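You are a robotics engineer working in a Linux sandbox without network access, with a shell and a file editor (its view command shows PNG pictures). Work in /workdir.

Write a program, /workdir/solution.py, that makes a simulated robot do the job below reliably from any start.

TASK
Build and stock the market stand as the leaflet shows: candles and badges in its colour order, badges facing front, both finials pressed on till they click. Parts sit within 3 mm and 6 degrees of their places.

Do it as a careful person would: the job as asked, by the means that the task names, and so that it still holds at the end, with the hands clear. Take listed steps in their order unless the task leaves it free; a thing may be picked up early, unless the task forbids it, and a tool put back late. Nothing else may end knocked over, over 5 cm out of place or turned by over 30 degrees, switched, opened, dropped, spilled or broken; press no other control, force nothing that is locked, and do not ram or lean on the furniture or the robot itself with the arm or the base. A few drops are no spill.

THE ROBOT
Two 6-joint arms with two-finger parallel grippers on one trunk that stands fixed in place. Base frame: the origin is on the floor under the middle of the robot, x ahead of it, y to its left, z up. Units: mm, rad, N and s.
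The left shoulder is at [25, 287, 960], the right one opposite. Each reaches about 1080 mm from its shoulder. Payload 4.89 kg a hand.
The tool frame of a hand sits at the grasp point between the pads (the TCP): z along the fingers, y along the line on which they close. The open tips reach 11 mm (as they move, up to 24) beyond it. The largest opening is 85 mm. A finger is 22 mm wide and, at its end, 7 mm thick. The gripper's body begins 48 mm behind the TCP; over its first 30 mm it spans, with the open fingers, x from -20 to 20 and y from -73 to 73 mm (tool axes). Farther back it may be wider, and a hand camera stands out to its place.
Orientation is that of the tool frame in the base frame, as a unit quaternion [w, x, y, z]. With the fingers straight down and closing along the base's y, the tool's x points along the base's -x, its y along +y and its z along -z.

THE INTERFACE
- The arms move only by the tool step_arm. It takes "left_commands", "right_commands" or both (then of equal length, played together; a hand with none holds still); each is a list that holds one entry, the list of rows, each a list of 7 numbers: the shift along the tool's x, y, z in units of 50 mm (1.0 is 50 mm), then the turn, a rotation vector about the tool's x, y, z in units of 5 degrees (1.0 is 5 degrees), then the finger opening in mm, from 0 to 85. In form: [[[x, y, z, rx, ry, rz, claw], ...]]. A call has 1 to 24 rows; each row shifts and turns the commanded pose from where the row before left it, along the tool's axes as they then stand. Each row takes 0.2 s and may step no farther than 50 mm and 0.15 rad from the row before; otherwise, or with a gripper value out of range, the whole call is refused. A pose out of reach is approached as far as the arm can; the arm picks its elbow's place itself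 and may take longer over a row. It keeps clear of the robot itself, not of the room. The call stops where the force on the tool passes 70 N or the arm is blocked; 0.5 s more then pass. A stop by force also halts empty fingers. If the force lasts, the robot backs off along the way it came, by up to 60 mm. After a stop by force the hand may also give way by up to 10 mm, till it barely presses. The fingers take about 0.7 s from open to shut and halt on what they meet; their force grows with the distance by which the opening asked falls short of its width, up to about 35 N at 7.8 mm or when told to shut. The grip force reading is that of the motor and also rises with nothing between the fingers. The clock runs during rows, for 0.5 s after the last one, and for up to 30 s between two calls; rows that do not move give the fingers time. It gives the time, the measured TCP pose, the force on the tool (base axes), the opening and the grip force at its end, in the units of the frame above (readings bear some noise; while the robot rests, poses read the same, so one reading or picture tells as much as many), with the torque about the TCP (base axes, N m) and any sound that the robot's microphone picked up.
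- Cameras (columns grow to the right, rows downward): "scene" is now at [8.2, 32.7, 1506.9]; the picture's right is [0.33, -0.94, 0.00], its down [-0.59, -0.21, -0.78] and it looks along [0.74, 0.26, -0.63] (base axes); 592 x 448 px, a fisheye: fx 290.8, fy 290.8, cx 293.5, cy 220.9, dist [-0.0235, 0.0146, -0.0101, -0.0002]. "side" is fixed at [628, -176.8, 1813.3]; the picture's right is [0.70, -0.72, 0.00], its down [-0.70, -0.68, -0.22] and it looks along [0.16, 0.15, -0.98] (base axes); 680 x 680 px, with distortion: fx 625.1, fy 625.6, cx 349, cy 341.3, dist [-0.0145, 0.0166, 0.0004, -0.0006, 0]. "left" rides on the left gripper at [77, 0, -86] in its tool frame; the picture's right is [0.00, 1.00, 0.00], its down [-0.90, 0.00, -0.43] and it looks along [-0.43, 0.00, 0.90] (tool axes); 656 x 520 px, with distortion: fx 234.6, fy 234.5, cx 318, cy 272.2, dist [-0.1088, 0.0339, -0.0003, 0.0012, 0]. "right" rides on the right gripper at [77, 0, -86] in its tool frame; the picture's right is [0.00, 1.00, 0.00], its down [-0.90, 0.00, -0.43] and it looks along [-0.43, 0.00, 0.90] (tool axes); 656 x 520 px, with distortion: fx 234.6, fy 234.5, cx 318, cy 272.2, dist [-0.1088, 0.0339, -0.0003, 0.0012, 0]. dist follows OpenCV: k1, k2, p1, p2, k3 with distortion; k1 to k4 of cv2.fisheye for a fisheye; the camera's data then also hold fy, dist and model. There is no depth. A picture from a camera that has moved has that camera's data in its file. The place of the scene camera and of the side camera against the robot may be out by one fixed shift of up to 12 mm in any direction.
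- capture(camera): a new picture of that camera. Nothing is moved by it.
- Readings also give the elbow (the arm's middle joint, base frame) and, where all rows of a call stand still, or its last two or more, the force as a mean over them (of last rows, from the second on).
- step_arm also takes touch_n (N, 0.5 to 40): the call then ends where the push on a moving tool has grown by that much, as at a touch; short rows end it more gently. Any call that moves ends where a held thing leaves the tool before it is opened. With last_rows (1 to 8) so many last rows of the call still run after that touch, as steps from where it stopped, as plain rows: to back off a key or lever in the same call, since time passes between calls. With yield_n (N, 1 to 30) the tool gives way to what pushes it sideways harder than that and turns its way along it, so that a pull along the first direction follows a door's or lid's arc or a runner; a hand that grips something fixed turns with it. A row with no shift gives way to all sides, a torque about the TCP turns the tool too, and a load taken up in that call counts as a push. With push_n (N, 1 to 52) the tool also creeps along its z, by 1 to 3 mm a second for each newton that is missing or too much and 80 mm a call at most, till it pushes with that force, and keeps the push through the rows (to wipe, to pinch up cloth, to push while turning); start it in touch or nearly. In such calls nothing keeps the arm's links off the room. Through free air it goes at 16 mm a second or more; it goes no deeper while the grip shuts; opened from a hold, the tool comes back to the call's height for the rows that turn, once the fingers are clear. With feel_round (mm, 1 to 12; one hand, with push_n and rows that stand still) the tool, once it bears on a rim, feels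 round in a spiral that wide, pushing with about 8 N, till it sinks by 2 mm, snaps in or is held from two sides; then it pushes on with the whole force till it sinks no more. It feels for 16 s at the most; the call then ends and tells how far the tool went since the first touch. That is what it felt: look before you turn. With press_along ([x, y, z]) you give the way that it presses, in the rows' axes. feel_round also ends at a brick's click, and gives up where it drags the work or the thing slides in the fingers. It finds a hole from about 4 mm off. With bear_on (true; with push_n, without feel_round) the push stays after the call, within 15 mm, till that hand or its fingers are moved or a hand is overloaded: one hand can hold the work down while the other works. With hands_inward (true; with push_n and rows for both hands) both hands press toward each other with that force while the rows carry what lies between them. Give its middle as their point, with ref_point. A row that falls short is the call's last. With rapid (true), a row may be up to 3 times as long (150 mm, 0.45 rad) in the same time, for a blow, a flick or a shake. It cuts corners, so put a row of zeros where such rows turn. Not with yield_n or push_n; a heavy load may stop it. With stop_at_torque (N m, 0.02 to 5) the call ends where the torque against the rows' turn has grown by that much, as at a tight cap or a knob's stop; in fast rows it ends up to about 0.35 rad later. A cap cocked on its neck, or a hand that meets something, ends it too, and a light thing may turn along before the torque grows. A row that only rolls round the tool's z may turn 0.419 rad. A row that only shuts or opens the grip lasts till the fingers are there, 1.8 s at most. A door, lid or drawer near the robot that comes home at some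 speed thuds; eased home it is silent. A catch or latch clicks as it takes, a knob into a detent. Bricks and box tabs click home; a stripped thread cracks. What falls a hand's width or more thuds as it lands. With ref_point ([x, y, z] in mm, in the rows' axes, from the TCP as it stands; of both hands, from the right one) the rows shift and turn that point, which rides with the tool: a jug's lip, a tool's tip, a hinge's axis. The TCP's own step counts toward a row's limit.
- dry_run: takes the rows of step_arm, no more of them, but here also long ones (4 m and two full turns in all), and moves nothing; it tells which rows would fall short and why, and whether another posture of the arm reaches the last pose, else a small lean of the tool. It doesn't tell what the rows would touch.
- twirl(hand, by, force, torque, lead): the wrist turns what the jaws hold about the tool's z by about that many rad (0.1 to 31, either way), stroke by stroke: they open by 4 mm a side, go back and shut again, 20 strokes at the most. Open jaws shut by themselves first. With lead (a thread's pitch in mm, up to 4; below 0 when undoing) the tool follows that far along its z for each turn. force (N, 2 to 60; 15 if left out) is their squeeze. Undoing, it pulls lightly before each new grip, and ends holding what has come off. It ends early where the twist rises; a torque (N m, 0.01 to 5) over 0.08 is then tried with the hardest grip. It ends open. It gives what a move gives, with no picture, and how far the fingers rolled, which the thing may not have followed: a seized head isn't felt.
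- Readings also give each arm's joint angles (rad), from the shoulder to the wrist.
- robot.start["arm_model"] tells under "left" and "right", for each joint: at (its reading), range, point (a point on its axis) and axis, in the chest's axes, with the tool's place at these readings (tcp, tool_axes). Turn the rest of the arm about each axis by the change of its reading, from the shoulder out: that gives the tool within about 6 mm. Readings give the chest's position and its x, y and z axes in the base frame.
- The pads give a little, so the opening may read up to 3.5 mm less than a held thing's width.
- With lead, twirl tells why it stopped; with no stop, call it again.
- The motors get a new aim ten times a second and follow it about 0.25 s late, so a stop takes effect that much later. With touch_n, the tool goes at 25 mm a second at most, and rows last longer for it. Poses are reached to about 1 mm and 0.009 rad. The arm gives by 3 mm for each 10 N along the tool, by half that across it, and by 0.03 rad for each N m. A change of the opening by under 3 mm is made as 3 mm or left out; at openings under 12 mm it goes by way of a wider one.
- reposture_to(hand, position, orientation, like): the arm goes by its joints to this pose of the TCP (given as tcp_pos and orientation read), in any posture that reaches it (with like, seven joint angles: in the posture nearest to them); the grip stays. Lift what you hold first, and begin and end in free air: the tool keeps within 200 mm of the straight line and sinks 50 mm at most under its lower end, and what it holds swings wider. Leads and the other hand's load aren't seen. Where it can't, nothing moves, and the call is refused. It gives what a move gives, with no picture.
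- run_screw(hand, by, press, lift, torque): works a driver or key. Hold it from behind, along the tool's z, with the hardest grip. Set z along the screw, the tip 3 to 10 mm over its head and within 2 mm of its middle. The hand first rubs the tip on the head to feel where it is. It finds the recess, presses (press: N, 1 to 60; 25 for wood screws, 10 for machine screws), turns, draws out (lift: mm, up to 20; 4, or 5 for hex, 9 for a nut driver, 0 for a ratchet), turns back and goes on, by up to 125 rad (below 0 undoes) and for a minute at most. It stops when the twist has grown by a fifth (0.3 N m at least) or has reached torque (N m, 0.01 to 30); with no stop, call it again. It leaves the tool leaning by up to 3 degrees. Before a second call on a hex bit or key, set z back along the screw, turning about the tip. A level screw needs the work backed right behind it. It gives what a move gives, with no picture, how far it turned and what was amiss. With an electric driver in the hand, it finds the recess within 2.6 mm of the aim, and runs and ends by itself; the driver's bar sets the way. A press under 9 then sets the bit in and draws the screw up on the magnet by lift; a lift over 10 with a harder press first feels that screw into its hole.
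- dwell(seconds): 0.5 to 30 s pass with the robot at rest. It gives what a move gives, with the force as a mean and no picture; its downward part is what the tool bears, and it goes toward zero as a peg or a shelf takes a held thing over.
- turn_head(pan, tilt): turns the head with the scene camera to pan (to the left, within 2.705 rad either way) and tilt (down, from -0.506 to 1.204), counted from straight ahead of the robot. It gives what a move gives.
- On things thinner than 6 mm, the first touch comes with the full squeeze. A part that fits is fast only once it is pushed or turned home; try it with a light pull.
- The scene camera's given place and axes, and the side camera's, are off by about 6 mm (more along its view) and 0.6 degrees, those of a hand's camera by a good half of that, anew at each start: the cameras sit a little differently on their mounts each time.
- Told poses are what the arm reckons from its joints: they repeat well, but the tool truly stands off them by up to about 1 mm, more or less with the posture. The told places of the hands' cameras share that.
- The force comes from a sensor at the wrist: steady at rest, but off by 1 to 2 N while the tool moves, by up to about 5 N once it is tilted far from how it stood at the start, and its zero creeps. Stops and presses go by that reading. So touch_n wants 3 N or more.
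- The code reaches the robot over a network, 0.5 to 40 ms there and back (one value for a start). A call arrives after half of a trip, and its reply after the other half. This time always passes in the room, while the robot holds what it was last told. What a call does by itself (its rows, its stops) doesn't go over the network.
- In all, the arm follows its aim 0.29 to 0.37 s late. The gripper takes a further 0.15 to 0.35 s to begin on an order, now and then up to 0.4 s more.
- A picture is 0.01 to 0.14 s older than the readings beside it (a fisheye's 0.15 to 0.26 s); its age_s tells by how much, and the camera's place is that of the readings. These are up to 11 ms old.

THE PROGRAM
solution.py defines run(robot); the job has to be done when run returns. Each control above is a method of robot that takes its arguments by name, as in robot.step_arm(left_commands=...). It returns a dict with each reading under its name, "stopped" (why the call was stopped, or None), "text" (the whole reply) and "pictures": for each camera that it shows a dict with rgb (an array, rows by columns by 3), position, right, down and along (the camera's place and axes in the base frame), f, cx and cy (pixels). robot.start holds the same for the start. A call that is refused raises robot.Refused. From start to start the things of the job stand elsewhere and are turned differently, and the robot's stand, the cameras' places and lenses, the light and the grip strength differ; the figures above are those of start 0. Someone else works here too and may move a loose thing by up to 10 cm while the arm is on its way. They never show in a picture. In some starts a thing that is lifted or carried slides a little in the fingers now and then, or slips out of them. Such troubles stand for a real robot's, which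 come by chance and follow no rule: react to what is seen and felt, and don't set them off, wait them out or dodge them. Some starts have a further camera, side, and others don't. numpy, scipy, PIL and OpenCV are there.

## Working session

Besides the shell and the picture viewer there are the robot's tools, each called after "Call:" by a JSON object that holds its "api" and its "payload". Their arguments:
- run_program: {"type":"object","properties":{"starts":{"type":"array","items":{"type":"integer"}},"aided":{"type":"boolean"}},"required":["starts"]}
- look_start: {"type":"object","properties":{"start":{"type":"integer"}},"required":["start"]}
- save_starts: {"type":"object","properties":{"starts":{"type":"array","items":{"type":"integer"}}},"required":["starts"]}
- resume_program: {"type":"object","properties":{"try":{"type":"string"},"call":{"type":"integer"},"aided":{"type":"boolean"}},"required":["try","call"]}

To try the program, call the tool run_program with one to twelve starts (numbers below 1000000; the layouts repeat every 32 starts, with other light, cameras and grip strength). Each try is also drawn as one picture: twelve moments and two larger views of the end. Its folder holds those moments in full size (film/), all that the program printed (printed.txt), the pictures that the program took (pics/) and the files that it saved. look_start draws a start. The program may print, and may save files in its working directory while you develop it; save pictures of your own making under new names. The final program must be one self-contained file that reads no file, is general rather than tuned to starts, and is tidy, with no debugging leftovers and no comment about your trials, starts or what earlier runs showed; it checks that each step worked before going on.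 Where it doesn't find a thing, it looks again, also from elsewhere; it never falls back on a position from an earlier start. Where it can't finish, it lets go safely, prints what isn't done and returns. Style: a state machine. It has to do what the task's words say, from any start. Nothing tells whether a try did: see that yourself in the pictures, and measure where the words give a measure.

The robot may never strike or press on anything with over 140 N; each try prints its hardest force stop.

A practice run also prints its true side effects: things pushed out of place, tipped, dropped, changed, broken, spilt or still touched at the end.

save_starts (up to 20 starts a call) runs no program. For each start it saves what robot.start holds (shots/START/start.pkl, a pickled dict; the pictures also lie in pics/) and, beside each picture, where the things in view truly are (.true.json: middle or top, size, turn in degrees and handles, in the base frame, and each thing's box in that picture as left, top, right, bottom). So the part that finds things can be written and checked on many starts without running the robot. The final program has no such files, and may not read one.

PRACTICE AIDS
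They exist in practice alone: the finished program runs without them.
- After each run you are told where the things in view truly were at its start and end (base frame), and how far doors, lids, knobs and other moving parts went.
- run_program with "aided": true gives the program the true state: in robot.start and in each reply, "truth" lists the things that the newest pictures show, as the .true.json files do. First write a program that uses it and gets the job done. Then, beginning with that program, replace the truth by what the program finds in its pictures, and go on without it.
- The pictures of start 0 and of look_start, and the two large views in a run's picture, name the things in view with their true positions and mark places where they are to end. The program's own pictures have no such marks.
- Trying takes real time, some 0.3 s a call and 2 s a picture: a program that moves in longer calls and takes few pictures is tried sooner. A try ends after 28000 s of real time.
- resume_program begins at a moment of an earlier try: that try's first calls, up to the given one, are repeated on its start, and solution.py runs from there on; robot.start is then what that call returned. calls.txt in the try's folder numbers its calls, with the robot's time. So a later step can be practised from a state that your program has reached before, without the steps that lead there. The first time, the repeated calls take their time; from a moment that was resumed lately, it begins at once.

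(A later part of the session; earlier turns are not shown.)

```bash
cd /workdir && cat > dev/chk.py <<'EOF'
import numpy as np,sys
# rows: start; base x y yaw; then 15 parts x y z yaw
NOM={'side':[(-125,0),(125,0)],'teal':[(0,30)],'pink':[(0,-30)],'post':[(-100,30),(100,30)],'sign':[(0,30)]}
order=['side','side','teal','pink']+['badge']*4+['candle']*4+['post','post','sign']
Z=dict(side=798,teal=838,pink=802,badge=863,candle=802,post=896,sign=932)
for line in sys.stdin:
    if not line.strip(): continue
    f=line.split(';'); bx,by,yaw=map(float,f[1].split()); a=np.radians(yaw)
    R=np.array([[np.cos(a),np.sin(a)],[-np.sin(a),np.cos(a)]])
    worst=(0,'');wa=0
    for i,(k,t) in enumerate(zip(order,f[2:])):
        x,y,z,w=map(float,t.split()); p=R@(x-bx,y-by)
        c=NOM.get(k) or ([(-66+44*(i-4),26)] if k=='badge' else [(-81+54*(i-8),-30)])
        d=min(np.linalg.norm([*(p-q),z-Z[k]]) for q in c); worst=max(worst,(d,k))
        if k in('side','badge'): wa=max(wa,abs((w-yaw+180)%360-180))
        elif k in('teal','pink','sign'): wa=max(wa,abs((w-yaw+90)%180-90))
    print(f[0],'%.1f mm (%s)'%worst,wa,'deg')
EOF
python dev/chk.py <<'EOF'
200;735 -4 -105;768 116 798 -105;704 -125 798 -105;765 -12 838 -105;706 3 802 -105;778 52 863 -105;767 9 863 -105;756 -33 863 -105;744 -76 863 -105;726 81 802 0;712 29 802 0;698 -23 802 0;685 -76 802 0;740 -109 896 0;791 85 896 0;765 -12 932 -105
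201;762 48 -101;786 171 798 -101;740 -74 798 -101;792 43 838 -100;733 54 802 -101;800 109 863 -100;792 65 863 -100;784 21 863 -100;776 -22 863 -100;747 133 802 0;737 81 802 0;727 29 802 0;717 -26 802 0;774 -56 896 0;810 141 896 0;792 43 932 -101
202;747 7 0;623 10 798 -1;873 7 798 -1;748 38 838 -1;747 -22 802 179;681 35 863 -1;725 35 863 -1;769 34 863 -1;813 34 863 -1;666 -21 802 0;720 -22 802 0;773 -23 802 0;829 -24 802 0;848 37 896 0;647 40 896 0;748 38 932 -1
203;737 51 -53;663 151 798 -53;813 -49 798 -53;762 69 838 127;714 32 802 -53;719 120 863 -53;746 84 863 -53;774 49 863 -53;799 13 863 -53;666 97 802 0;698 54 802 0;730 10 802 0;762 -33 802 0;823 -11 896 0;702 148 896 0;763 69 932 -53
204;681 86 -91;680 -39 798 -91;682 211 798 -91;711 85 838 -90;651 86 802 -91;708 152 863 -90;707 107 863 -90;707 63 863 -90;707 19 863 -90;651 167 802 0;650 113 802 0;650 59 802 0;649 4 802 0;710 -15 896 0;712 185 896 0;711 85 932 -91
205;694 0 -96;707 124 798 -96;682 -125 798 -96;725 -4 838 -96;664 2 802 -96;728 62 863 -96;723 18 863 -96;719 -26 863 -96;715 -70 863 -96;671 82 802 0;667 28 802 0;661 -26 802 0;655 -79 802 0;715 -104 896 0;735 95 896 0;725 -4 932 -96
206;781 27 -92;788 152 798 -93;777 -98 798 -93;813 26 838 -92;752 28 802 -92;813 92 863 -93;812 48 863 -92;808 4 863 -92;806 -40 863 -92;755 109 802 0;753 55 802 0;750 1 802 0;748 -53 802 0;809 -74 896 0;817 126 896 0;814 26 932 88
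207;754 41 -104;784 162 798 -104;725 -80 798 -104;784 34 838 -104;725 48 802 -104;796 98 863 -104;785 55 863 -104;775 13 863 -104;764 -30 863 -104;744 127 802 0;730 74 802 0;717 21 802 0;705 -32 803 0;760 -64 896 0;808 131 896 0;785 34 932 -104
208;740 131 -79;764 8 798 -79;717 254 798 -79;770 136 838 -79;710 125 802 101;754 201 863 -79;762 156 863 -79;771 113 863 -79;779 70 863 -79;695 204 802 0;704 151 802 0;714 98 802 0;725 45 802 0;789 38 896 0;751 234 896 0;771 136 932 -79
209;773 -7 -12;650 19 798 -12;895 -32 798 -12;779 23 838 -12;767 -36 802 -12;714 33 863 -12;756 24 863 -12;799 15 863 -12;843 7 863 -12;687 -20 802 0;740 -30 802 0;793 -42 802 0;846 -52 802 0;877 2 896 0;681 44 896 0;779 23 932 -12
210;788 -2 -108;827 117 798 -108;751 -121 798 -108;818 -11 838 -108;760 7 802 -108;834 52 863 -108;820 11 863 -108;807 -31 863 -108;794 -73 863 -108;784 84 802 0;767 32 802 0;751 -19 802 0;734 -71 802 0;787 -106 896 0;848 84 896 0;818 -11 932 -108
211;752 -116 -161;871 -76 798 -161;634 -157 798 -161;762 -145 838 19;743 -88 802 19;824 -122 863 -161;782 -136 863 -161;740 -149 863 -161;698 -164 863 -161;819 -61 802 0;767 -79 802 0;716 -96 802 0;666 -113 802 0;857 -113 896 0;667 -178 896 0;762 -145 932 19
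EOF
python - <<'EOF'
import glob,cv2,numpy as np
rows=[]
ims=[]
for s in sorted(glob.glob('/workdir/runs/024_*')):
    p=sorted(glob.glob(s+'/pics/*.png'))[-4:]
    im=cv2.imread(p[1]); im=cv2.resize(im[0:340,110:540],None,fx=1.1,fy=1.1)
    cv2.putText(im,s[-3:],(5,20),0,0.7,(0,255,255),2); ims.append(im)
cv2.imwrite('/workdir/v/a.png',np.vstack([np.hstack(ims[i:i+4]) for i in (0,4,8)]))
EOF
```

```text
200 2.0 mm (post) 0 deg
201 2.0 mm (side) 1.0 deg
202 3.2 mm (side) 1.0 deg
203 3.0 mm (badge) 0 deg
204 1.6 mm (candle) 1.0 deg
205 2.6 mm (badge) 0 deg
206 4.2 mm (badge) 1.0 deg
207 2.0 mm (candle) 0 deg
208 1.9 mm (badge) 0 deg
209 2.3 mm (badge) 0 deg
210 1.7 mm (badge) 0 deg
211 3.1 mm (badge) 0 deg
```

View /workdir/v/a.png

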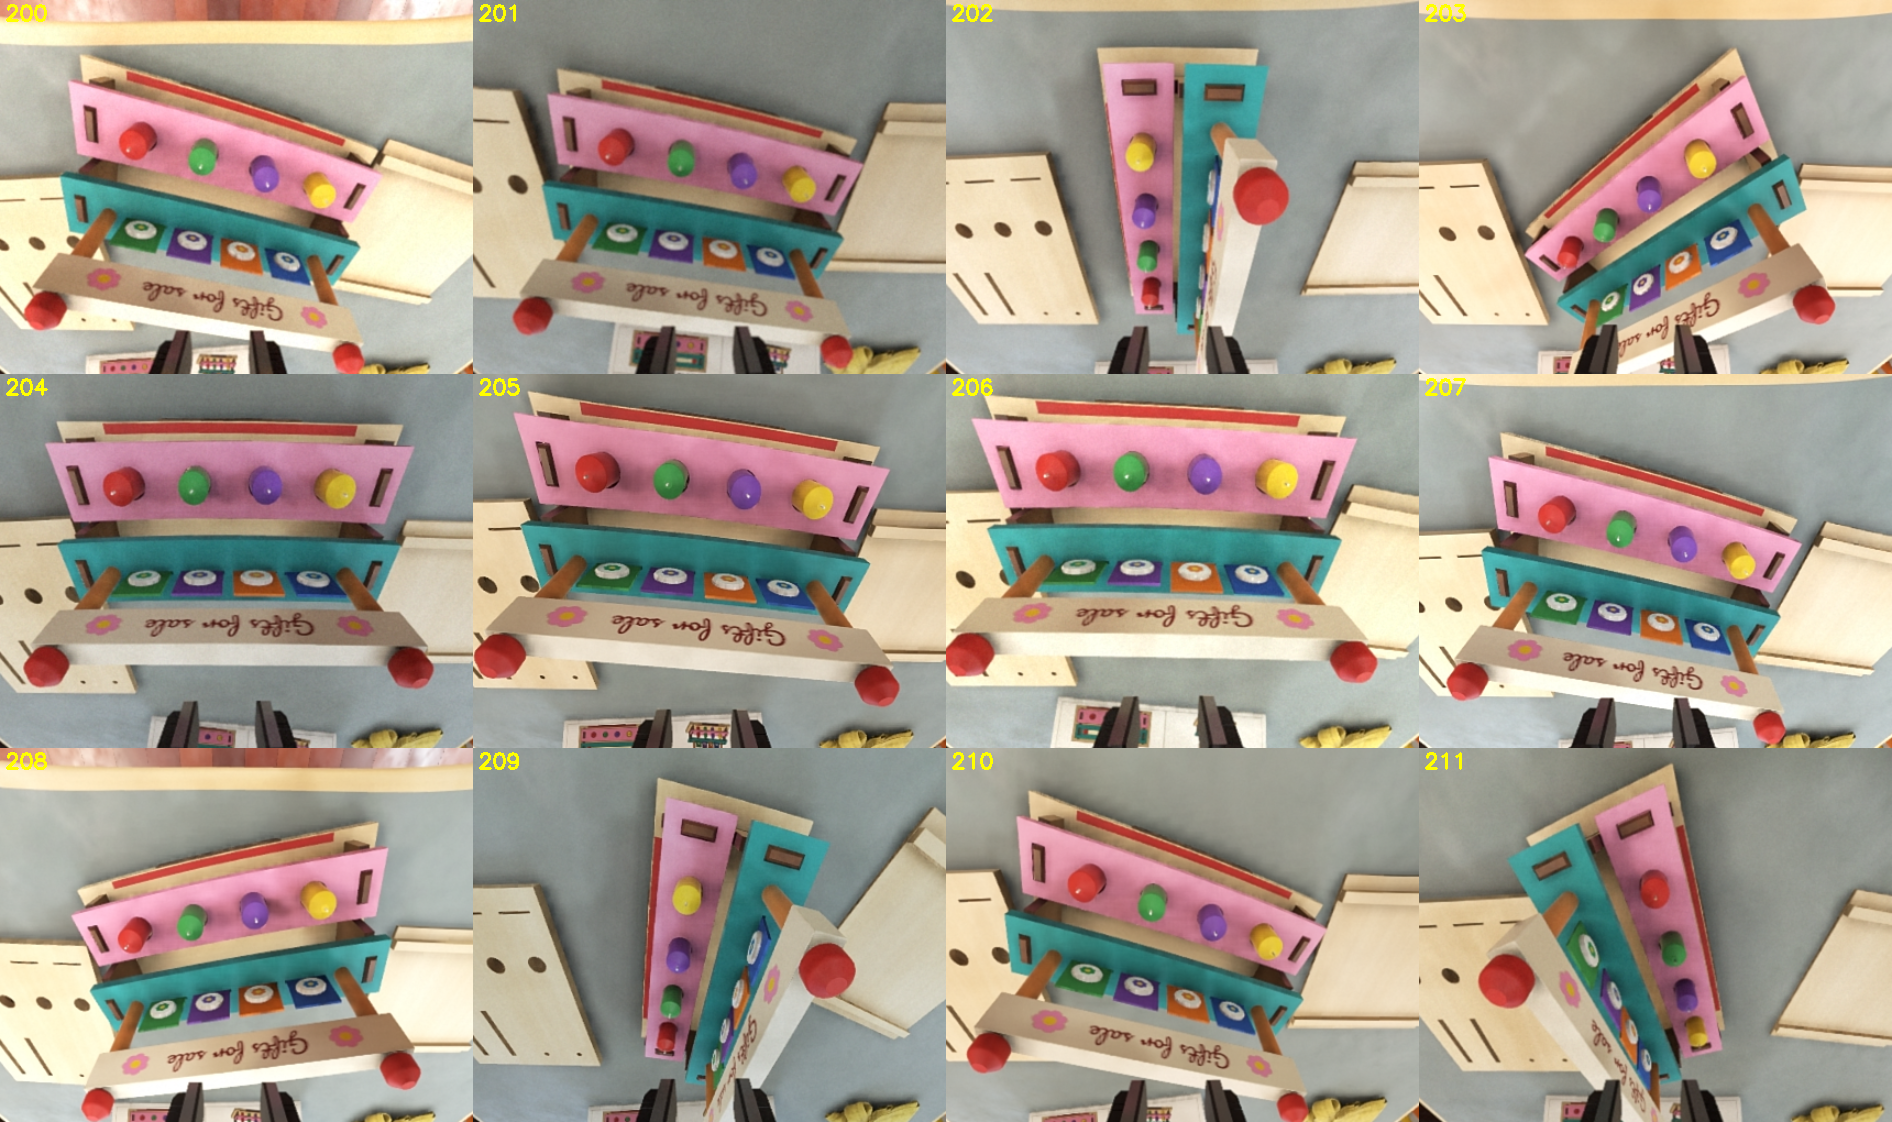

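```bash
cd /workdir && ls shots | head -3; f=$(ls shots/*/pics/*.true.json shots/*/*.true.json 2>/dev/null | head -1); echo $f; python -c "
import json,sys
d=json.load(open('$f'))
for t in (d if isinstance(d,list) else d.get('things',d)): print(t)
" | cut -c1-260; sed -n 120,307p src/b_shapes.py
```

```text
0
1
10
shots/0/pics/000_left.true.json
{'name': 'stall stand base', 'centre': [777.0, -14.0, 750.0], 'size': [300.0, 142.0, 20.0], 'yaw': 99.0, 'tilt': 0, 'foot_top_z': [740.0, 760.0], 'box': [153, 294, 314, 366]}
{'name': 'stepped side', 'centre': [950.0, -340.0, 794.0], 'size': [9.0, 120.0, 100.0], 'yaw': -90.0, 'tilt': 0, 'foot_top_z': [744.0, 844.0], 'box': [95, 372, 114, 388]}
{'name': 'stepped side', 'centre': [950.0, -395.0, 794.0], 'size': [9.0, 120.0, 100.0], 'yaw': -90.0, 'tilt': 0, 'foot_top_z': [744.0, 844.0], 'box': [67, 370, 98, 420]}
{'name': 'badge shelf', 'centre': [847.0, 276.0, 762.0], 'size': [280.0, 54.0, 12.0], 'yaw': -1.0, 'tilt': 0, 'foot_top_z': [756.0, 768.0], 'box': [357, 308, 401, 410]}
{'name': 'candle shelf', 'centre': [848.0, 366.0, 762.0], 'size': [280.0, 54.0, 12.0], 'yaw': -1.0, 'tilt': 0, 'foot_top_z': [756.0, 768.0], 'box': [393, 309, 449, 409]}
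{'name': 'badge card', 'centre': [757.0, -276.0, 772.0], 'size': [36.0, 6.0, 56.0], 'yaw': -90.0, 'tilt': 2, 'foot_top_z': [744.0, 800.0], 'box': [87, 327, 122, 343]}
{'name': 'badge card', 'centre': [757.0, -392.0, 772.0], 'size': [36.0, 6.0, 56.0], 'yaw': -90.0, 'tilt': 2, 'foot_top_z': [744.0, 800.0], 'box': [28, 326, 71, 342]}
{'name': 'badge card', 'centre': [757.0, -218.0, 772.0], 'size': [36.0, 6.0, 56.0], 'yaw': -90.0, 'tilt': 2, 'foot_top_z': [744.0, 800.0], 'box': [114, 327, 147, 344]}
{'name': 'badge card', 'centre': [757.0, -334.0, 772.0], 'size': [36.0, 6.0, 56.0], 'yaw': -90.0, 'tilt': 2, 'foot_top_z': [744.0, 800.0], 'box': [58, 326, 96, 342]}
{'name': 'stall candle', 'centre': [825.0, -334.0, 786.0], 'size': [22.0, 22.0, 85.0], 'yaw': -90.0, 'tilt': 0, 'foot_top_z': [744.0, 829.0], 'box': [65, 346, 107, 382]}
{'name': 'stall candle', 'centre': [825.0, -218.0, 786.0], 'size': [22.0, 22.0, 85.0], 'yaw': -90.0, 'tilt': 0, 'foot_top_z': [744.0, 829.0], 'box': [126, 348, 155, 372]}
{'name': 'stall candle', 'centre': [825.0, -392.0, 786.0], 'size': [22.0, 22.0, 85.0], 'yaw': -90.0, 'tilt': 0, 'foot_top_z': [744.0, 829.0], 'box': [33, 346, 83, 382]}
{'name': 'stall candle', 'centre': [825.0, -276.0, 786.0], 'size': [22.0, 22.0, 85.0], 'yaw': -90.0, 'tilt': 0, 'foot_top_z': [744.0, 829.0], 'box': [94, 347, 131, 382]}
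{'name': 'sign post', 'centre': [995.0, -215.0, 809.0], 'size': [14.0, 14.0, 127.0], 'yaw': -90.0, 'tilt': 0, 'foot_top_z': [745.0, 872.0], 'box': [152, 424, 164, 440]}
{'name': 'sign post', 'centre': [995.0, -275.0, 809.0], 'size': [14.0, 14.0, 127.0], 'yaw': -90.0, 'tilt': 0, 'foot_top_z': [745.0, 872.0]}
{'name': 'stall sign', 'centre': [846.0, 201.0, 774.0], 'size': [224.0, 16.0, 36.0], 'yaw': -1.0, 'tilt': 0, 'foot_top_z': [756.0, 792.0], 'box': [334, 321, 351, 411]}
            for sign in (-1, 1) if abs(grazing) < 0.85 else ():
                out = spin(sign * np.arccos(grazing) * EZ) @ front
                sight = unit(eye - r0 * out - z0 * EZ)
                flanks.edge(r0 * out + z0 * EZ, r1 * out + z1 * EZ,
                            (sight, -out, r0 + r1), (-sight, -out, r0 + r1), step=2.5)
        return np.vstack([self.rows, *flanks.rows])


def compass(count):
    return [np.array([np.cos(a), np.sin(a), 0]) for a in np.linspace(0, 2 * np.pi, count, endpoint=False)]


def finger_reach(opening):
    """How far the finger tips stand beyond the TCP."""
    return float(np.sqrt(57.5 ** 2 - (opening / 2 - 5.7) ** 2) - 33.0)


def finger_boxes(opening):
    """Middle and half size, in the tool's axes, of boxes that enclose the fingers."""
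    inner, tip = opening / 2, finger_reach(opening)
    shape = Shape()
    for side in (-1, 1):
        shape.box((-11, side * inner, tip - 38), (11, side * (inner + 7.5), tip))
        shape.box((-13.5, side * (inner + 5), tip - 42), (13.5, side * (inner + 14), tip - 5))
        shape.box((-20, side * inner * 0.6, -52), (20, side * (inner + 28), tip - 37))
        shape.box((-14, side * inner, -52), (14, side * min(inner + 44, 73), tip - 52))
    return np.array(shape.boxes)


PALM = np.array(Shape().box((-20, -73, -80), (20, 73, -48)).boxes)
HAND_BODY = np.array(Shape().box((-20, -73, -80), (20, 73, -48)).box((-42, -48, -290), (42, 48, -78))
                     .box((20, -32, -130), (102, 32, -70)).boxes)


# ---------------------------------------------------------------------------
# The kit. A part's origin is the middle of its foot; the fingers close along its y.
# ---------------------------------------------------------------------------

TABLE_Z = 740.0
TABLE = (shift(z=TABLE_Z), np.array([[1000, 0, -50, 480, 900, 50]], float))
RACK_Z = 756.0
TRAY_TOP = 16.0
ROW = np.array([-1.5, -0.5, 0.5, 1.5])
SHEET = turn(EX, 60.0)          # the leaflet's face from the middle of its foot: x right, y up the page


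def base_shape():
    shape = Shape().block(300, 140, 20).mark_top(300, 140, 20, "wood")
    for x in (-1, 1):
        shape.slot(125 * x, 0, 9.9, 101, 8, 20)
        shape.edge((110 * x, -62, 20.3), (110 * x, -69, 20.3), (EZ, -x * EX, 7), (EZ, x * EX, 10), PAINT, 2)
    shape.edge((-110, -62, 20.3), (110, -62, 20.3), (EZ, -EY, 7), (EZ, EY, 10), PAINT)
    shape.mark((-125, 125), np.linspace(-40, 40, 5), 20, "dark", 0.5)
    return shape.mark(np.linspace(-100, 100, 9), (-65,), 20, "red", 0.4)


def side_shape():
    outline = [(-50, 0), (50, 0), (50, 12), (60, 12), (60, 84), (43, 84), (43, 100), (17, 100), (17, 84),
               (0, 84), (0, 48), (-17, 48), (-17, 64), (-43, 64), (-43, 48), (-60, 48), (-60, 12), (-50, 12)]
    shape = Shape().prism(outline, -4.5, 4.5, (EX, EZ, -EY), step=3)
    for x0, x1, z0, z1 in ((-50, 50, 0, 12), (-60, 60, 12, 48), (0, 60, 48, 84),
                           (-43, -17, 48, 64), (17, 43, 84, 100)):
        shape.box((x0, -4.5, z0), (x1, 4.5, z1))
    return shape


def shelf_shape(colour):
    shape = Shape().block(280, 54, 12).mark_top(280, 54, 12, colour)
    for x in (-1, 1):
        shape.slot(125 * x, 0, 10, 27, 0, 12)
        if colour == "teal":
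            shape.bore(100 * x, 0, 3.85, 0, 12)
    for i in ROW:
        if colour == "teal":
            shape.slot(44 * i, 0, 37, 2.8, 3, 12)
        else:
            shape.bore(54 * i, 0, 11.7, 0, 12)
    return shape


def sign_shape():
    shape = Shape().block(224, 16, 36).bore(-100, 0, 4.35, 0, 36).bore(100, 0, 4.35, 0, 36)
    return shape.mark_top(224, 16, 36, "white", ring=0.7).mark((-100, 100), (0,), 36, "dark", 0.2)


def badge_shape():
    """A coloured card with a white button on its front."""
    shape = Shape(lambda points: np.hypot(points[:, 0], points[:, 2] - 28.5) > 15.5)
    return shape.block(36, 2, 56, step=3).box((-9, -5, 19.5), (9, -1, 37.5))


def candle_shape():
    shape = Shape().turned(11, 0, 78.5, (-1,)).lathe([(11, 0), (11, 78.5), (2, 85), (0, 85)])
    return shape.box((-6, -6, 78.5), (6, 6, 85), core=0.2)


def finial_shape():
    shape = Shape().lathe([(0, 0), (7.5, 0), (10, 3), (10, 13), (4, 19.5), (0, 19.5)]).bore(0, 0, 2.9, 0, 10)
    shape.box((-10, -10, 3), (10, 10, 13), core=0.68).box((-7, -7, 0), (7, 7, 19.5), core=0.3)
    return shape.mark((-4, 4), (-4, 4), 12, "red", 1.0).mark((-16, 16), (-16, 16), 8, "red", -1.0)


def tray_shape():
    shape = Shape().block(240, 290, TRAY_TOP, step=6).mark_top(240, 290, TRAY_TOP, "wood")
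    for i in ROW:
        shape.slot(58 * i, -120, 37, 2.8, 4, TRAY_TOP).bore(58 * i, -55, 11.7, 4, TRAY_TOP)
    for side_x, post_x in ((35, -90), (90, -30)):
        shape.slot(side_x, 70, 9.9, 101, 4, TRAY_TOP).bore(post_x, 115, 4.2, 5, TRAY_TOP)
    return shape.mark((35, 90), (30, 70, 110), 50, "brown", 0.4)


def leaflet_shape():
    shape = Shape().prism([(-215, 0), (215, 0), (215, 300), (-215, 300)], -2, 0, SHEET[:3, :3].T, step=8)
    for up, rise in [(up, 10) for up in range(0, 120, 10)] + [(up, 30) for up in range(120, 300, 30)]:
        low, high = carry(SHEET, (-215, up, 0)), carry(SHEET, (215, up + rise, 0))
        shape.box(low, (215, 200, high[2]), core=0.0)
    across = np.linspace(45, 150, 6)
    shape.mark(across, (24, 38), 0, "reddish", 1.0, SHEET).mark(across, (52, 70), 0, "greenish", 0.7, SHEET)
    shape.mark((-195, -175, -35, -15, 10, 195), (20, 60), 0, "white", 0.5, SHEET)
    return shape.mark((-125, -105, -85), (32, 52), 0, "white", -0.3, SHEET)


SHAPES = {name: shape.done() for name, shape in {
    "base": base_shape(),
    "tray": tray_shape(),
    "leaflet": leaflet_shape(),
    "side": side_shape(),
    "candle shelf": shelf_shape("pink"),
    "badge shelf": shelf_shape("teal"),
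    "sign": sign_shape(),
    "badge": badge_shape(),
    "candle": candle_shape(),
    "post": Shape().turned(3.5, 0, 11, (-1,)).turned(7, 11, 81).turned(4, 81, 118, (1,)).turned(2.6, 118, 127, (1,)),
    "finial": finial_shape(),
}.items()}


# How far a pose may be off: mm along and degrees about the thing's own axes.
SETTLED = (2.5, 2.5, 0, 0, 0, 1.2)
ON_TABLE = (8, 8, 0, 0, 0, 4)
LEANING = (8, 8, 0.3, 0.3, 0.05, 4)
ON_RACK = (8, 8, 6, 1, 6, 3)
UPRIGHT = (3, 3, 0.2, 0.05, 0.05, 0.05)
LOOSE = (2, 2, 1.5, 1, 1.5, 1)
ANYHOW = (3, 3, 3, 4, 4, 4)
IN_SEAT = (0.4, 0.4, 0.3, 0.4, 0.3, 0.2)
WOBBLY = (0.4, 0.4, 0.4, 2.5, 0.7, 0.8)


class Thing:
    """Something in the room.

    Its pose counts from its parent, from the tool that holds it, or from the base frame. What sits
    in a seat or in the fingers has a home there, from which it strays only by its play.
    """

    def __init__(self, kind, colour, T, play=SETTLED):
        self.kind, self.colour, self.shape = kind, colour, SHAPES[kind]
        self.lay(T, play)

    def __str__(self):
        return f"{self.colour} {self.kind}"

    def world(self, view=None):
        if self.holder:
            return (view.tool if view and view.hand is self.holder else self.holder.tool) @ self.pose
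        return self.parent.world() @ self.pose if self.parent else self.pose

    def solid(self, view=None):
        return self.world(view), self.shape.boxes

    def middle(self):
        return carry(self.world(), self.shape.middle)

    def lineage(self):
        return [self] + (self.parent.lineage() if self.parent else [])

    def lay(self, T, play=ANYHOW):
        """Let it lie by itself at the pose T."""
        self.pose, self.play, self.pivot = T, play, self.shape.middle
        self.parent = self.holder = self.home = None

    def seat(self, T, parent):
        """Let it sit at the pose T, and go with the parent from now on."""
        self.lay(inverse(parent.world()) @ T, WOBBLY if self.kind == "badge" else IN_SEAT)
        self.parent, self.home, self.pivot = parent, self.pose, np.zeros(3)
```

```bash
cd /workdir && cat > dev/chk.py <<'EOF'
import numpy as np,sys
# rows: start; base x y yaw; then 15 parts x y z yaw
NOM={'side':[(-125,0),(125,0)],'teal':[(0,30)],'pink':[(0,-30)],'post':[(-100,30),(100,30)],'sign':[(0,30)]}
order=['side','side','teal','pink']+['badge']*4+['candle']*4+['post','post','sign']
Z=dict(side=798,teal=838,pink=802,badge=863,candle=802.5,post=896.5,sign=932)
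allv={}
for line in sys.stdin:
    if not line.strip(): continue
    f=line.split(';'); bx,by,yaw0=map(float,f[1].split())
    res=[]
    for yaw in yaw0+np.linspace(-.5,.5,11):
        a=np.radians(yaw); R=np.array([[np.cos(a),np.sin(a)],[-np.sin(a),np.cos(a)]])
        ds=[];wa=0
        for i,(k,t) in enumerate(zip(order,f[2:])):
            x,y,z,w=map(float,t.split()); p=R@(x-bx,y-by)-(0,1)
            c=NOM.get(k) or ([(-66+44*(i-4),28)] if k=='badge' else [(-81+54*(i-8),-30)])
            ds.append(min(([*(p-q),z-Z[k]] for q in c),key=np.linalg.norm))
            if k in('side','badge'): wa=max(wa,abs((w-yaw0+180)%360-180))
            elif k in('teal','pink','sign'): wa=max(wa,abs((w-yaw0+90)%180-90))
        ds=np.array(ds); res.append(((ds[:2]**2).sum(),ds,wa))
    _,ds,wa=min(res,key=lambda r:r[0]); n=np.linalg.norm(ds,axis=1)
    for k,d in zip(order,ds): allv.setdefault(k,[]).append(d)
    print(f[0],'worst %.1f mm (%s)'%(n.max(),order[n.argmax()]),wa,'deg')
for k,v in allv.items(): print(k,np.mean(v,0).round(2),np.std(v,0).round(2))
EOF
cat > dev/end024.txt <<'EOF'
200;735 -4 -105;768 116 798 -105;704 -125 798 -105;765 -12 838 -105;706 3 802 -105;778 52 863 -105;767 9 863 -105;756 -33 863 -105;744 -76 863 -105;726 81 802 0;712 29 802 0;698 -23 802 0;685 -76 802 0;740 -109 896 0;791 85 896 0;765 -12 932 -105
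201;762 48 -101;786 171 798 -101;740 -74 798 -101;792 43 838 -100;733 54 802 -101;800 109 863 -100;792 65 863 -100;784 21 863 -100;776 -22 863 -100;747 133 802 0;737 81 802 0;727 29 802 0;717 -26 802 0;774 -56 896 0;810 141 896 0;792 43 932 -101
202;747 7 0;623 10 798 -1;873 7 798 -1;748 38 838 -1;747 -22 802 179;681 35 863 -1;725 35 863 -1;769 34 863 -1;813 34 863 -1;666 -21 802 0;720 -22 802 0;773 -23 802 0;829 -24 802 0;848 37 896 0;647 40 896 0;748 38 932 -1
203;737 51 -53;663 151 798 -53;813 -49 798 -53;762 69 838 127;714 32 802 -53;719 120 863 -53;746 84 863 -53;774 49 863 -53;799 13 863 -53;666 97 802 0;698 54 802 0;730 10 802 0;762 -33 802 0;823 -11 896 0;702 148 896 0;763 69 932 -53
204;681 86 -91;680 -39 798 -91;682 211 798 -91;711 85 838 -90;651 86 802 -91;708 152 863 -90;707 107 863 -90;707 63 863 -90;707 19 863 -90;651 167 802 0;650 113 802 0;650 59 802 0;649 4 802 0;710 -15 896 0;712 185 896 0;711 85 932 -91
205;694 0 -96;707 124 798 -96;682 -125 798 -96;725 -4 838 -96;664 2 802 -96;728 62 863 -96;723 18 863 -96;719 -26 863 -96;715 -70 863 -96;671 82 802 0;667 28 802 0;661 -26 802 0;655 -79 802 0;715 -104 896 0;735 95 896 0;725 -4 932 -96
206;781 27 -92;788 152 798 -93;777 -98 798 -93;813 26 838 -92;752 28 802 -92;813 92 863 -93;812 48 863 -92;808 4 863 -92;806 -40 863 -92;755 109 802 0;753 55 802 0;750 1 802 0;748 -53 802 0;809 -74 896 0;817 126 896 0;814 26 932 88
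207;754 41 -104;784 162 798 -104;725 -80 798 -104;784 34 838 -104;725 48 802 -104;796 98 863 -104;785 55 863 -104;775 13 863 -104;764 -30 863 -104;744 127 802 0;730 74 802 0;717 21 802 0;705 -32 803 0;760 -64 896 0;808 131 896 0;785 34 932 -104
208;740 131 -79;764 8 798 -79;717 254 798 -79;770 136 838 -79;710 125 802 101;754 201 863 -79;762 156 863 -79;771 113 863 -79;779 70 863 -79;695 204 802 0;704 151 802 0;714 98 802 0;725 45 802 0;789 38 896 0;751 234 896 0;771 136 932 -79
209;773 -7 -12;650 19 798 -12;895 -32 798 -12;779 23 838 -12;767 -36 802 -12;714 33 863 -12;756 24 863 -12;799 15 863 -12;843 7 863 -12;687 -20 802 0;740 -30 802 0;793 -42 802 0;846 -52 802 0;877 2 896 0;681 44 896 0;779 23 932 -12
210;788 -2 -108;827 117 798 -108;751 -121 798 -108;818 -11 838 -108;760 7 802 -108;834 52 863 -108;820 11 863 -108;807 -31 863 -108;794 -73 863 -108;784 84 802 0;767 32 802 0;751 -19 802 0;734 -71 802 0;787 -106 896 0;848 84 896 0;818 -11 932 -108
211;752 -116 -161;871 -76 798 -161;634 -157 798 -161;762 -145 838 19;743 -88 802 19;824 -122 863 -161;782 -136 863 -161;740 -149 863 -161;698 -164 863 -161;819 -61 802 0;767 -79 802 0;716 -96 802 0;666 -113 802 0;857 -113 896 0;667 -178 896 0;762 -145 932 19
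EOF
python dev/chk.py < dev/end024.txt; cat src/g_job.py | grep -v '#dev$' | sed -n 1,380p
```

```text
200 worst 2.2 mm (badge) 0 deg
201 worst 3.0 mm (badge) 1.0 deg
202 worst 1.9 mm (candle) 1.0 deg
203 worst 2.8 mm (badge) 0 deg
204 worst 3.3 mm (badge) 1.0 deg
205 worst 2.7 mm (candle) 0 deg
206 worst 2.1 mm (sign) 1.0 deg
207 worst 2.6 mm (candle) 0 deg
208 worst 3.1 mm (badge) 0 deg
209 worst 2.4 mm (badge) 0 deg
210 worst 2.5 mm (badge) 0 deg
211 worst 1.9 mm (candle) 0 deg
side [ 0.02 -0.23  0.  ] [0.52 0.45 0.  ]
teal [ 0.13 -0.14  0.  ] [0.55 0.5  0.  ]
pink [ 0.26 -0.68  0.  ] [0.54 0.43 0.  ]
badge [ 0.38 -1.72  0.  ] [0.73 0.81 0.  ]
candle [ 0.55 -1.3  -0.48] [0.8  0.68 0.14]
post [ 0.28 -0.03 -0.5 ] [0.65 0.65 0.  ]
sign [0.17 0.17 0.  ] [0.65 0.74 0.  ]
# ---------------------------------------------------------------------------
# The job
# ---------------------------------------------------------------------------

# Poses to look over the table from: position, yaw and tilt.
TOURS = {
    "right": [((860, -290, 1000), 0, 0), ((880, -240, 980), 0, 20), ((900, -20, 950), 0, 45),
              ((870, 10, 1000), 0, 20), ((790, 10, 1000), 0, 0)],
    "left": [((800, 320, 1000), 0, 0), ((900, 320, 980), 0, 10)],
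}
DETOURS = [(0, 0, 0), (-20, 40, 20), (20, -40, 10), (-50, 0, 40)]       # shifts of the tours for further looks
LOOK_HEIGHT = 920.0

MAX_SLIDES, MAX_MISHAPS = 7, 9


class Step:
    """A place on the base or the tray, the part that belongs there, and the steps whose parts carry it."""

    def __init__(self, kind, colour, root, place, supports=()):
        self.kind, self.colour, self.root, self.place, self.supports = kind, colour, root, place, supports
        self.ledges = (TRAY_TOP - place[2, 3],) if root.kind == "tray" else HANDLING[kind].ledges
        self.depth = self.ledges[0]
        self.part, self.proud, self.clicked, self.presses = None, False, False, 0

    def __str__(self):
        return f"{self.colour} {self.kind}"

    def carrier(self):
        if not self.supports:
            return self.root
        return self.supports[0].part if len(self.supports) == 1 else self.supports[0].part.parent

    def seat(self):
        """Where the part has to go, as its supports really stand."""
        if not self.supports:
            return self.root.world() @ self.place
        x, y, z = self.place[:3, 3]
        first, last = self.supports[0], self.supports[-1]
        xs = (x - 50, x + 50) if first is last else (first.place[0, 3], last.place[0, 3])
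        left, right = [carry(support.part.world() @ inverse(support.place), (at, y, z + self.depth))
                       for support, at in zip((first, last), xs)]
        yaw = np.degrees(np.arctan2(*(right - left)[1::-1]))
        return at_height(pose((left + right) / 2), TABLE_Z + z) @ turn(EZ, yaw)


def leaflet_steps(base, badges, candles):
    sides = [Step("side", "brown", base, shift(x, 0, 8) @ turn(EZ, 90)) for x in (-125, 125)]
    lower = Step("candle shelf", "pink", base, shift(0, -30, 56), sides)
    upper = Step("badge shelf", "teal", base, shift(0, 30, 92), sides)
    posts = [Step("post", "amber", base, shift(x, 30, 93), [upper]) for x in (-100, 100)]
    sign = Step("sign", "cream", base, shift(0, 30, 174), posts)
    return (sides + [lower, upper]
            + [Step("badge", colour, base, shift(44 * i, 30, 95), [upper]) for colour, i in zip(badges, ROW)]
            + [Step("candle", colour, base, shift(54 * i, -30, 20), [lower]) for colour, i in zip(candles, ROW)]
            + posts + [sign] + [Step("finial", "red", base, shift(x, 30, 211), [sign]) for x in (-100, 100)])


class Job:
    """The state machine. Each state is a method that returns the next one; a Trouble leads to recover."""

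    def __init__(self, robot):
        self.refused = robot.Refused
        self.hands = [Hand(robot, "left"), Hand(robot, "right")]
        self.left, self.right = self.hands
        self.things, self.parts, self.steps, self.views = [], [], [], []
        self.hand = self.base = self.tray = self.leaflet = self.tray_places = self.room_at = self.area = None
        self.step = self.plan = self.goal = self.lost = None
        self.slides, self.mishaps, self.misses = 0, 0, []

    def run(self):
        state = self.survey
        while state:
            try:
                state = state()
            except (Trouble, self.refused) as trouble:
                print(f"{self.step or 'at the start'}: {trouble}")
                state = None if state == self.give_up else self.recover

    # ----- moving -----

    def other_hand(self, hand):
        return self.right if hand is self.left else self.left

    def use(self, hand):
        """Park the other arm, so that this one has the table to itself."""
        if hand is not self.hand:
            self.park(self.other_hand(hand))
            self.hand = hand

    def park(self, hand):
        self.travel(hand, tool_pose((470, 460 * hand.sign, 1050)))

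    def travel(self, hand, goal):
        for T in route(hand, goal, self.things):
            if (distance(T, hand.tool) > 1.5 or angle(T, hand.tool) > 1) and not hand.go(T, 32 if hand.load else 45):
                raise Trouble(f"the {hand.name} arm was stopped: {hand.stopped}")
        if distance(goal, hand.tool) > 8:
            raise Trouble(f"the {hand.name} arm fell short")

    def withdraw(self, slant=0):
        """Open the fingers and draw them off the part."""
        hand = self.hand
        hand.grip(self.plan.grip.opening)
        goal = hand.within_reach(pose(way_out(hand.tool, slant) * (self.plan.clear + 10)) @ hand.tool)
        hand.glide((goal - hand.tool)[:3, 3], 15)

    def draw_out(self, height):
        """Raise the held part gently out of what it sits in. Where that comes along, set it back: False."""
        hand, start = self.hand, self.hand.tool
        pressed = hand.force[2] - hand.free_force[2]
        if pressed > 3:
            hand.rise(pressed / STIFFNESS)
        for aside in (1, -2, 2, -1):
            free = hand.rise(start[2, 3] + height - hand.tool[2, 3], 3.5, touch_n=4.5)
            if hand.force[2] < hand.free_force[2] - 4.5:
                break
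            if free:
                return True
            hand.glide(0.7 * aside * hand.tool[:3, 1])
        hand.glide((start - hand.tool)[:3, 3], 3.0, touch_n=10)
        return False

    # ----- looking -----

    def look_from(self, hand, T):
        """A view from the pose T, or from as little over it as is safe."""
        self.use(hand)
        obstacles = obstacles_of(self.things, but=hand.load)
        tools = [hand.within_reach(shift(z=z) @ T) for z in range(0, 200, 15)]
        self.travel(hand, next((T for T in tools if is_clear(hand, T, obstacles)), tools[-1]))
        return hand.look()

    def tour(self, hand):
        detour = pose(DETOURS[self.mishaps % len(DETOURS)])
        return [self.look_from(hand, detour @ tool_pose(*stop)) for stop in TOURS[hand.name]]

    def circle(self, hand, thing, yaws, height):
        """Views of a thing, from this height or as little more as is safe, with the hand turned by each of the yaws."""
        views, sample = [], next(view for view in self.views if view.hand is hand)
        obstacles = obstacles_of(self.things, but=hand.load)
        for yaw in yaws:
            for z in np.arange(height, 1130, 30):
                over = at_height(pose(thing.middle()), z) @ turn(EZ, yaw)
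                tools = [hand.within_reach(over @ tool_pose((x, y, 0), 0, tilt))
                         for x in (-40, 0, 40) for y in (-50, 0, 50) for tilt in (0, 20)]
                tools = [T for T in tools if hand.strain(T) < np.inf and is_clear(hand, T, obstacles)]
                if tools:
                    views.append(self.look_from(hand, max(tools, key=lambda T: sample.moved_to(T).coverage(thing))))
                    break
        return views

    def step_aside(self):
        """A view from beside where the hand is, which shows the face of what it has just let go."""
        hand, obstacles = self.hand, obstacles_of(self.things)
        tools = [hand.within_reach(shift(z=z) @ hand.tool @ shift(y=y)) for z in (0, 20, 40, 80) for y in (-50, 50)]
        return self.look_from(hand, next((T for T in tools if is_clear(hand, T, obstacles)), hand.tool))

    def find(self, kind, colour, views, z, yaws, spread, play=SETTLED):
        (score, T), = ColourMap(views).places(SHAPES[kind].marks, shift(z=z), yaws, 1)
        thing = Thing(kind, colour, T, play)
        fit(views, {thing: spread}, self.things, (12, 8, 4, 2))
        if score < 0.4:
            raise Trouble(f"the {kind} is not to be seen")
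        self.things.append(thing)
        return thing

    def find_again(self, root):
        """Look at the base or the tray from above, and find it also where it has been moved."""
        views = self.circle(self.hand, root, (0,), 980 + 25 * (self.mishaps % 3))
        if track(views, root, self.things) < 0.8:
            views += self.circle(self.hand, root, (-45, 45), 1020)
            seek_moved(views, root, self.things)
            if track(views, root, self.things) < 0.5:
                raise Trouble(f"the {root.kind} is not to be seen")

    def fill_tray(self, views):
        def add(kind, colour, T):
            part = Thing(kind, colour, T)
            part.seat(self.tray.pose @ T, self.tray)
            self.tray_places[part] = T
            self.parts.append(part)
            self.things.append(part)
            return part

        for x in (35, 90):
            add("side", "brown", shift(x, 70, 4) @ turn(EZ, 90))
        for x in (-90, -30):
            add("post", "amber", shift(x, 115, 5))
        for kind, y, colours in (("badge", -120, BADGE_FIGURE.colours), ("candle", -55, CANDLE_FIGURE.colours)):
            row = [add(kind, None, shift(58 * i, y, 4)) for i in ROW]
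            table = [[presence(views, Thing(kind, colour, part.world()), []) for colour in colours] for part in row]
            order, _, lead = best_order(np.sqrt(table), colours)
            if lead < 0.4:
                raise Trouble(f"the {kind}s in the tray cannot be told apart")
            for part, colour in zip(row, order):
                part.colour = colour
        on_tray = ColourMap(views, self.things, around(self.tray.pose[:2, 3], 130))
        for score, T in on_tray.places(SHAPES["finial"].marks, shift(z=TABLE_Z + TRAY_TOP), [0], 2):
            finial = add("finial", "red", inverse(self.tray.pose) @ T)
            finial.home, finial.play = None, UPRIGHT
            del self.tray_places[finial]
            fit(views, {finial: finial.play}, self.things, (8, 4, 2))

    def spot(self):
        """Look at the part that is to be taken, and bring its pose up to date."""
        part, view = self.plan.part, self.hand.look()
        before = part.world()
        agreed = track([view], part.lineage()[-1], self.things)
        if agreed >= 0.5 and not is_missing([view], part, self.things):
            self.hand.trust(view)
        elif lean_of(before) > 6 and not part.parent and agreed > 0.25:
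            part.pose = before          # the search saw this fallen part better than one close look does
        else:
            raise Trouble(f"the {part.kind} is not where it was")

    def sight(self, resting=False):
        """Look at the held part and at its seat, and bring both up to date."""
        hand, root, view = self.hand, self.step.root, self.hand.look()
        track_load([view], hand.load, self.things, resting)
        agreed = track([view], root, self.things)
        if agreed < (0.5 if root is self.base else 0.3):
            raise Trouble(f"the {root.kind} is not where it was")
        hand.trust(view)
        return view

    # ----- states: getting ready -----

    def survey(self):
        """Find the base, the tray and the leaflet, and learn how the right hand's camera sits."""
        self.things, self.parts, self.tray_places = [], [], {}
        for hand in self.hands:
            hand.claw, hand.mount = 20.0, hand.told_mount
        self.views = views = self.tour(self.right)
        self.base = self.find("base", "wood", views, TABLE_Z, FULL_TURN, ON_TABLE)
        self.tray = self.find("tray", "wood", views, TABLE_Z, FULL_TURN, ON_TABLE)
        self.leaflet = self.find("leaflet", "cream", views[1:3], TABLE_Z, np.arange(-150, -30, 3.0), LEANING)
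        views += self.circle(self.right, self.base, (-60, 75), 950)
        self.calibrate([self.base, self.tray])
        self.fill_tray(views)
        return self.survey_rack

    def calibrate(self, things):
        fit(self.views, dict.fromkeys(things, ON_TABLE), self.things, (10, 6, 3, 2, 2), calibrate=True)
        errors = [outline_errors([view], [thing], self.things) for view in self.views for thing in things]
        if any(np.percentile(each, 35) > 1.2 for each in errors if len(each) > 200):
            raise Trouble("the pictures do not agree with each other")

    def survey_rack(self):
        """Learn how the left hand's camera sits, and find the shelves and the sign."""
        views = self.tour(self.left)
        self.views = self.views + views
        views += self.circle(self.left, self.base, (0, -75, 60), 950)
        self.views += views[len(TOURS["left"]):]
        self.calibrate([self.base])
        for kind, colour in (("candle shelf", "pink"), ("badge shelf", "teal"), ("sign", "cream")):
            self.parts.append(self.find(kind, colour, views, RACK_Z, HALF_TURN, ON_RACK, LOOSE))
        for part in self.parts[-3:]:
            seek_on_rack(views, part, self.things)
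        colours = ColourMap(self.views, self.things)
        self.room_at, self.area = colours.room_around(self.base), colours.table_area()
        return self.read_leaflet

    def read_leaflet(self):
        fit(self.views, {self.leaflet: LEANING}, self.things, (12, 8, 4, 2))
        badges, candles = [figure.read(self.views, self.leaflet) for figure in (BADGE_FIGURE, CANDLE_FIGURE)]
        if not (badges and candles):
            raise Trouble("the colours on the leaflet are not clear")
        print(f"The leaflet shows the badges {', '.join(badges)} and the candles {', '.join(candles)}.")
        self.steps, self.mishaps = leaflet_steps(self.base, badges, candles), 0
        return self.make_room

    def parts_for(self, step):
        return [part for part in self.parts
                if (part.kind, part.colour) == (step.kind, step.colour) and self.base not in part.lineage()]

    def make_room(self):
        """Draw the bare base to where the arms reach all its places, if they do so badly where it lies."""
        demands = [(self.parts_for(step)[0], step.place) for step in self.steps
                   if step.kind in ("side", "badge", "finial") and abs(step.place[0, 3]) > 50]
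        found = self.slides < MAX_SLIDES and plan_slide(self.base, demands, self.hands, self.things, self.room_at)
        if not found:
            return self.choose
        self.plan, self.goal = found
        return self.approach

    def slide(self):
        hand, base = self.hand, self.base
        grip = inverse(base.pose) @ hand.tool
        hand.follow([T @ grip for T in slide_path(base.pose, self.goal)[1:]], touch_n=25)
        drawn = hand.tool @ inverse(grip)
        base.pose = shift(*drawn[:2, 3], TABLE_Z) @ turn(EZ, yaw_of(drawn))
        self.slides += 1
        self.withdraw()
        self.find_again(base)
        return self.make_room

    # ----- states: taking a part -----

    def stopovers(self, part):
        """Steps that put a part into one of the tray's free places for its kind, either way round."""
        free = [T for other, T in self.tray_places.items() if other.kind == part.kind and other.parent is not self.tray]
        yaws = (0, 180) if part.kind in ("side", "badge") else (0,)
        return [Step(part.kind, part.colour, self.tray, place @ turn(EZ, yaw)) for place in free for yaw in yaws]

    def best_plan(self, parts, steps):
        """The cheapest plan that brings one of the parts to the seat of one of the steps, with that step."""
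        plans = [(plan_move(part, part.world(), step.seat(), self.hands, self.things), step)
                 for part in parts for step in steps]
        return min((one for one in plans if one[0]), key=lambda one: one[0].cost, default=(None, self.step))

    def choose(self):
        """Plan the next step. A fallen part may have to go by way of the tray, or be laid down afresh."""
        self.step = step = next((step for step in self.steps if not step.part), None)
        self.plan = self.goal = None
        if not step:
            return self.inspect
        if self.mishaps > MAX_MISHAPS:
            return self.give_up
        self.plan, _ = self.best_plan(self.parts_for(step), [step])
        part = min(self.parts_for(step), key=lambda part: bool(part.parent))
        if not self.plan:
            stopovers = [other for other in self.stopovers(part)
                         if plan_move(part, other.seat(), step.seat(), self.hands, self.things)]
            self.plan, self.step = self.best_plan([part], stopovers)
        if not self.plan:
            goals = [step.seat()] + [other.seat() for other in stopovers]
            self.plan, self.goal = plan_turn_over(part, goals, self.hands, self.things, self.room_at)
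        if not self.plan:
            self.lost = None if part.parent else part
            return self.nudge
        return self.approach

    def nudge(self):
        """Push a part that no grip can take clear of what hems it in, or nearer to the robot."""
        found = self.lost and plan_nudge(self.lost, self.hands, self.things, self.area, self.mishaps)
        if found:
            hand, first, last, rolls = found
            self.use(hand)
            hand.claw = 0.0
            self.travel(hand, hand.within_reach(shift(z=30) @ first))
            if hand.go(shift(z=5) @ first, 5.0, touch_n=4):
                hand.go(shift(z=-6 * rolls) @ first, 1.5, touch_n=4)
            if rolls:
                hand.rise(-1.2)
            hand.go(shift(z=hand.tool[2, 3] - first[2, 3]) @ last, 4.0, touch_n=6)
            swept = (hand.tool - first)[:3, 3] * (1, 1, 0)
            self.lost.pose = pose(swept / 2 if rolls else swept) @ self.lost.pose
            hand.glide(-3 * unit(swept))
            hand.rise(30, 10)
        raise Trouble("no grip reaches both the part and its place")

    def grip_pose(self, short=0.0):
        """The tool's pose for the grip, or that far short of it. A part in a seat is taken as the seat has it."""
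        part = self.plan.part
        T = (part.world() if part.home is None else part.parent.world() @ part.home) @ self.plan.pick_turn
        return pose(way_out(T @ self.plan.grip.pose, self.plan.slant) * short) @ T @ self.plan.grip.pose

    def approach(self):
        hand, over = self.plan.hand, self.grip_pose(self.plan.clear)
        self.use(hand)
        hand.claw = self.plan.grip.opening
        self.travel(hand, hand.within_reach(at_height(over, max(LOOK_HEIGHT, over[2, 3]))))
        self.spot()
        return self.descend

    def descend(self):
        hand, guard = self.hand, {"touch_n": 6} if lean_of(self.plan.part.world()) > 6 else {}
        if not (hand.go(self.grip_pose(self.plan.clear), 25, **guard) and hand.go(self.grip_pose(6), touch_n=6)):
            raise Trouble("the fingers met something")
        self.spot()
        hand.free_force = hand.force
        hand.go(self.grip_pose(3), touch_n=4)
        hand.glide((self.grip_pose() - hand.tool)[:3, 3], 2.0, touch_n=4)
        if self.plan.grip.grounded and not hand.bears():
            hand.rise(-4, 1.0, touch_n=3.5)
        return self.grasp

    def grasp(self):
        hand, plan = self.hand, self.plan
```

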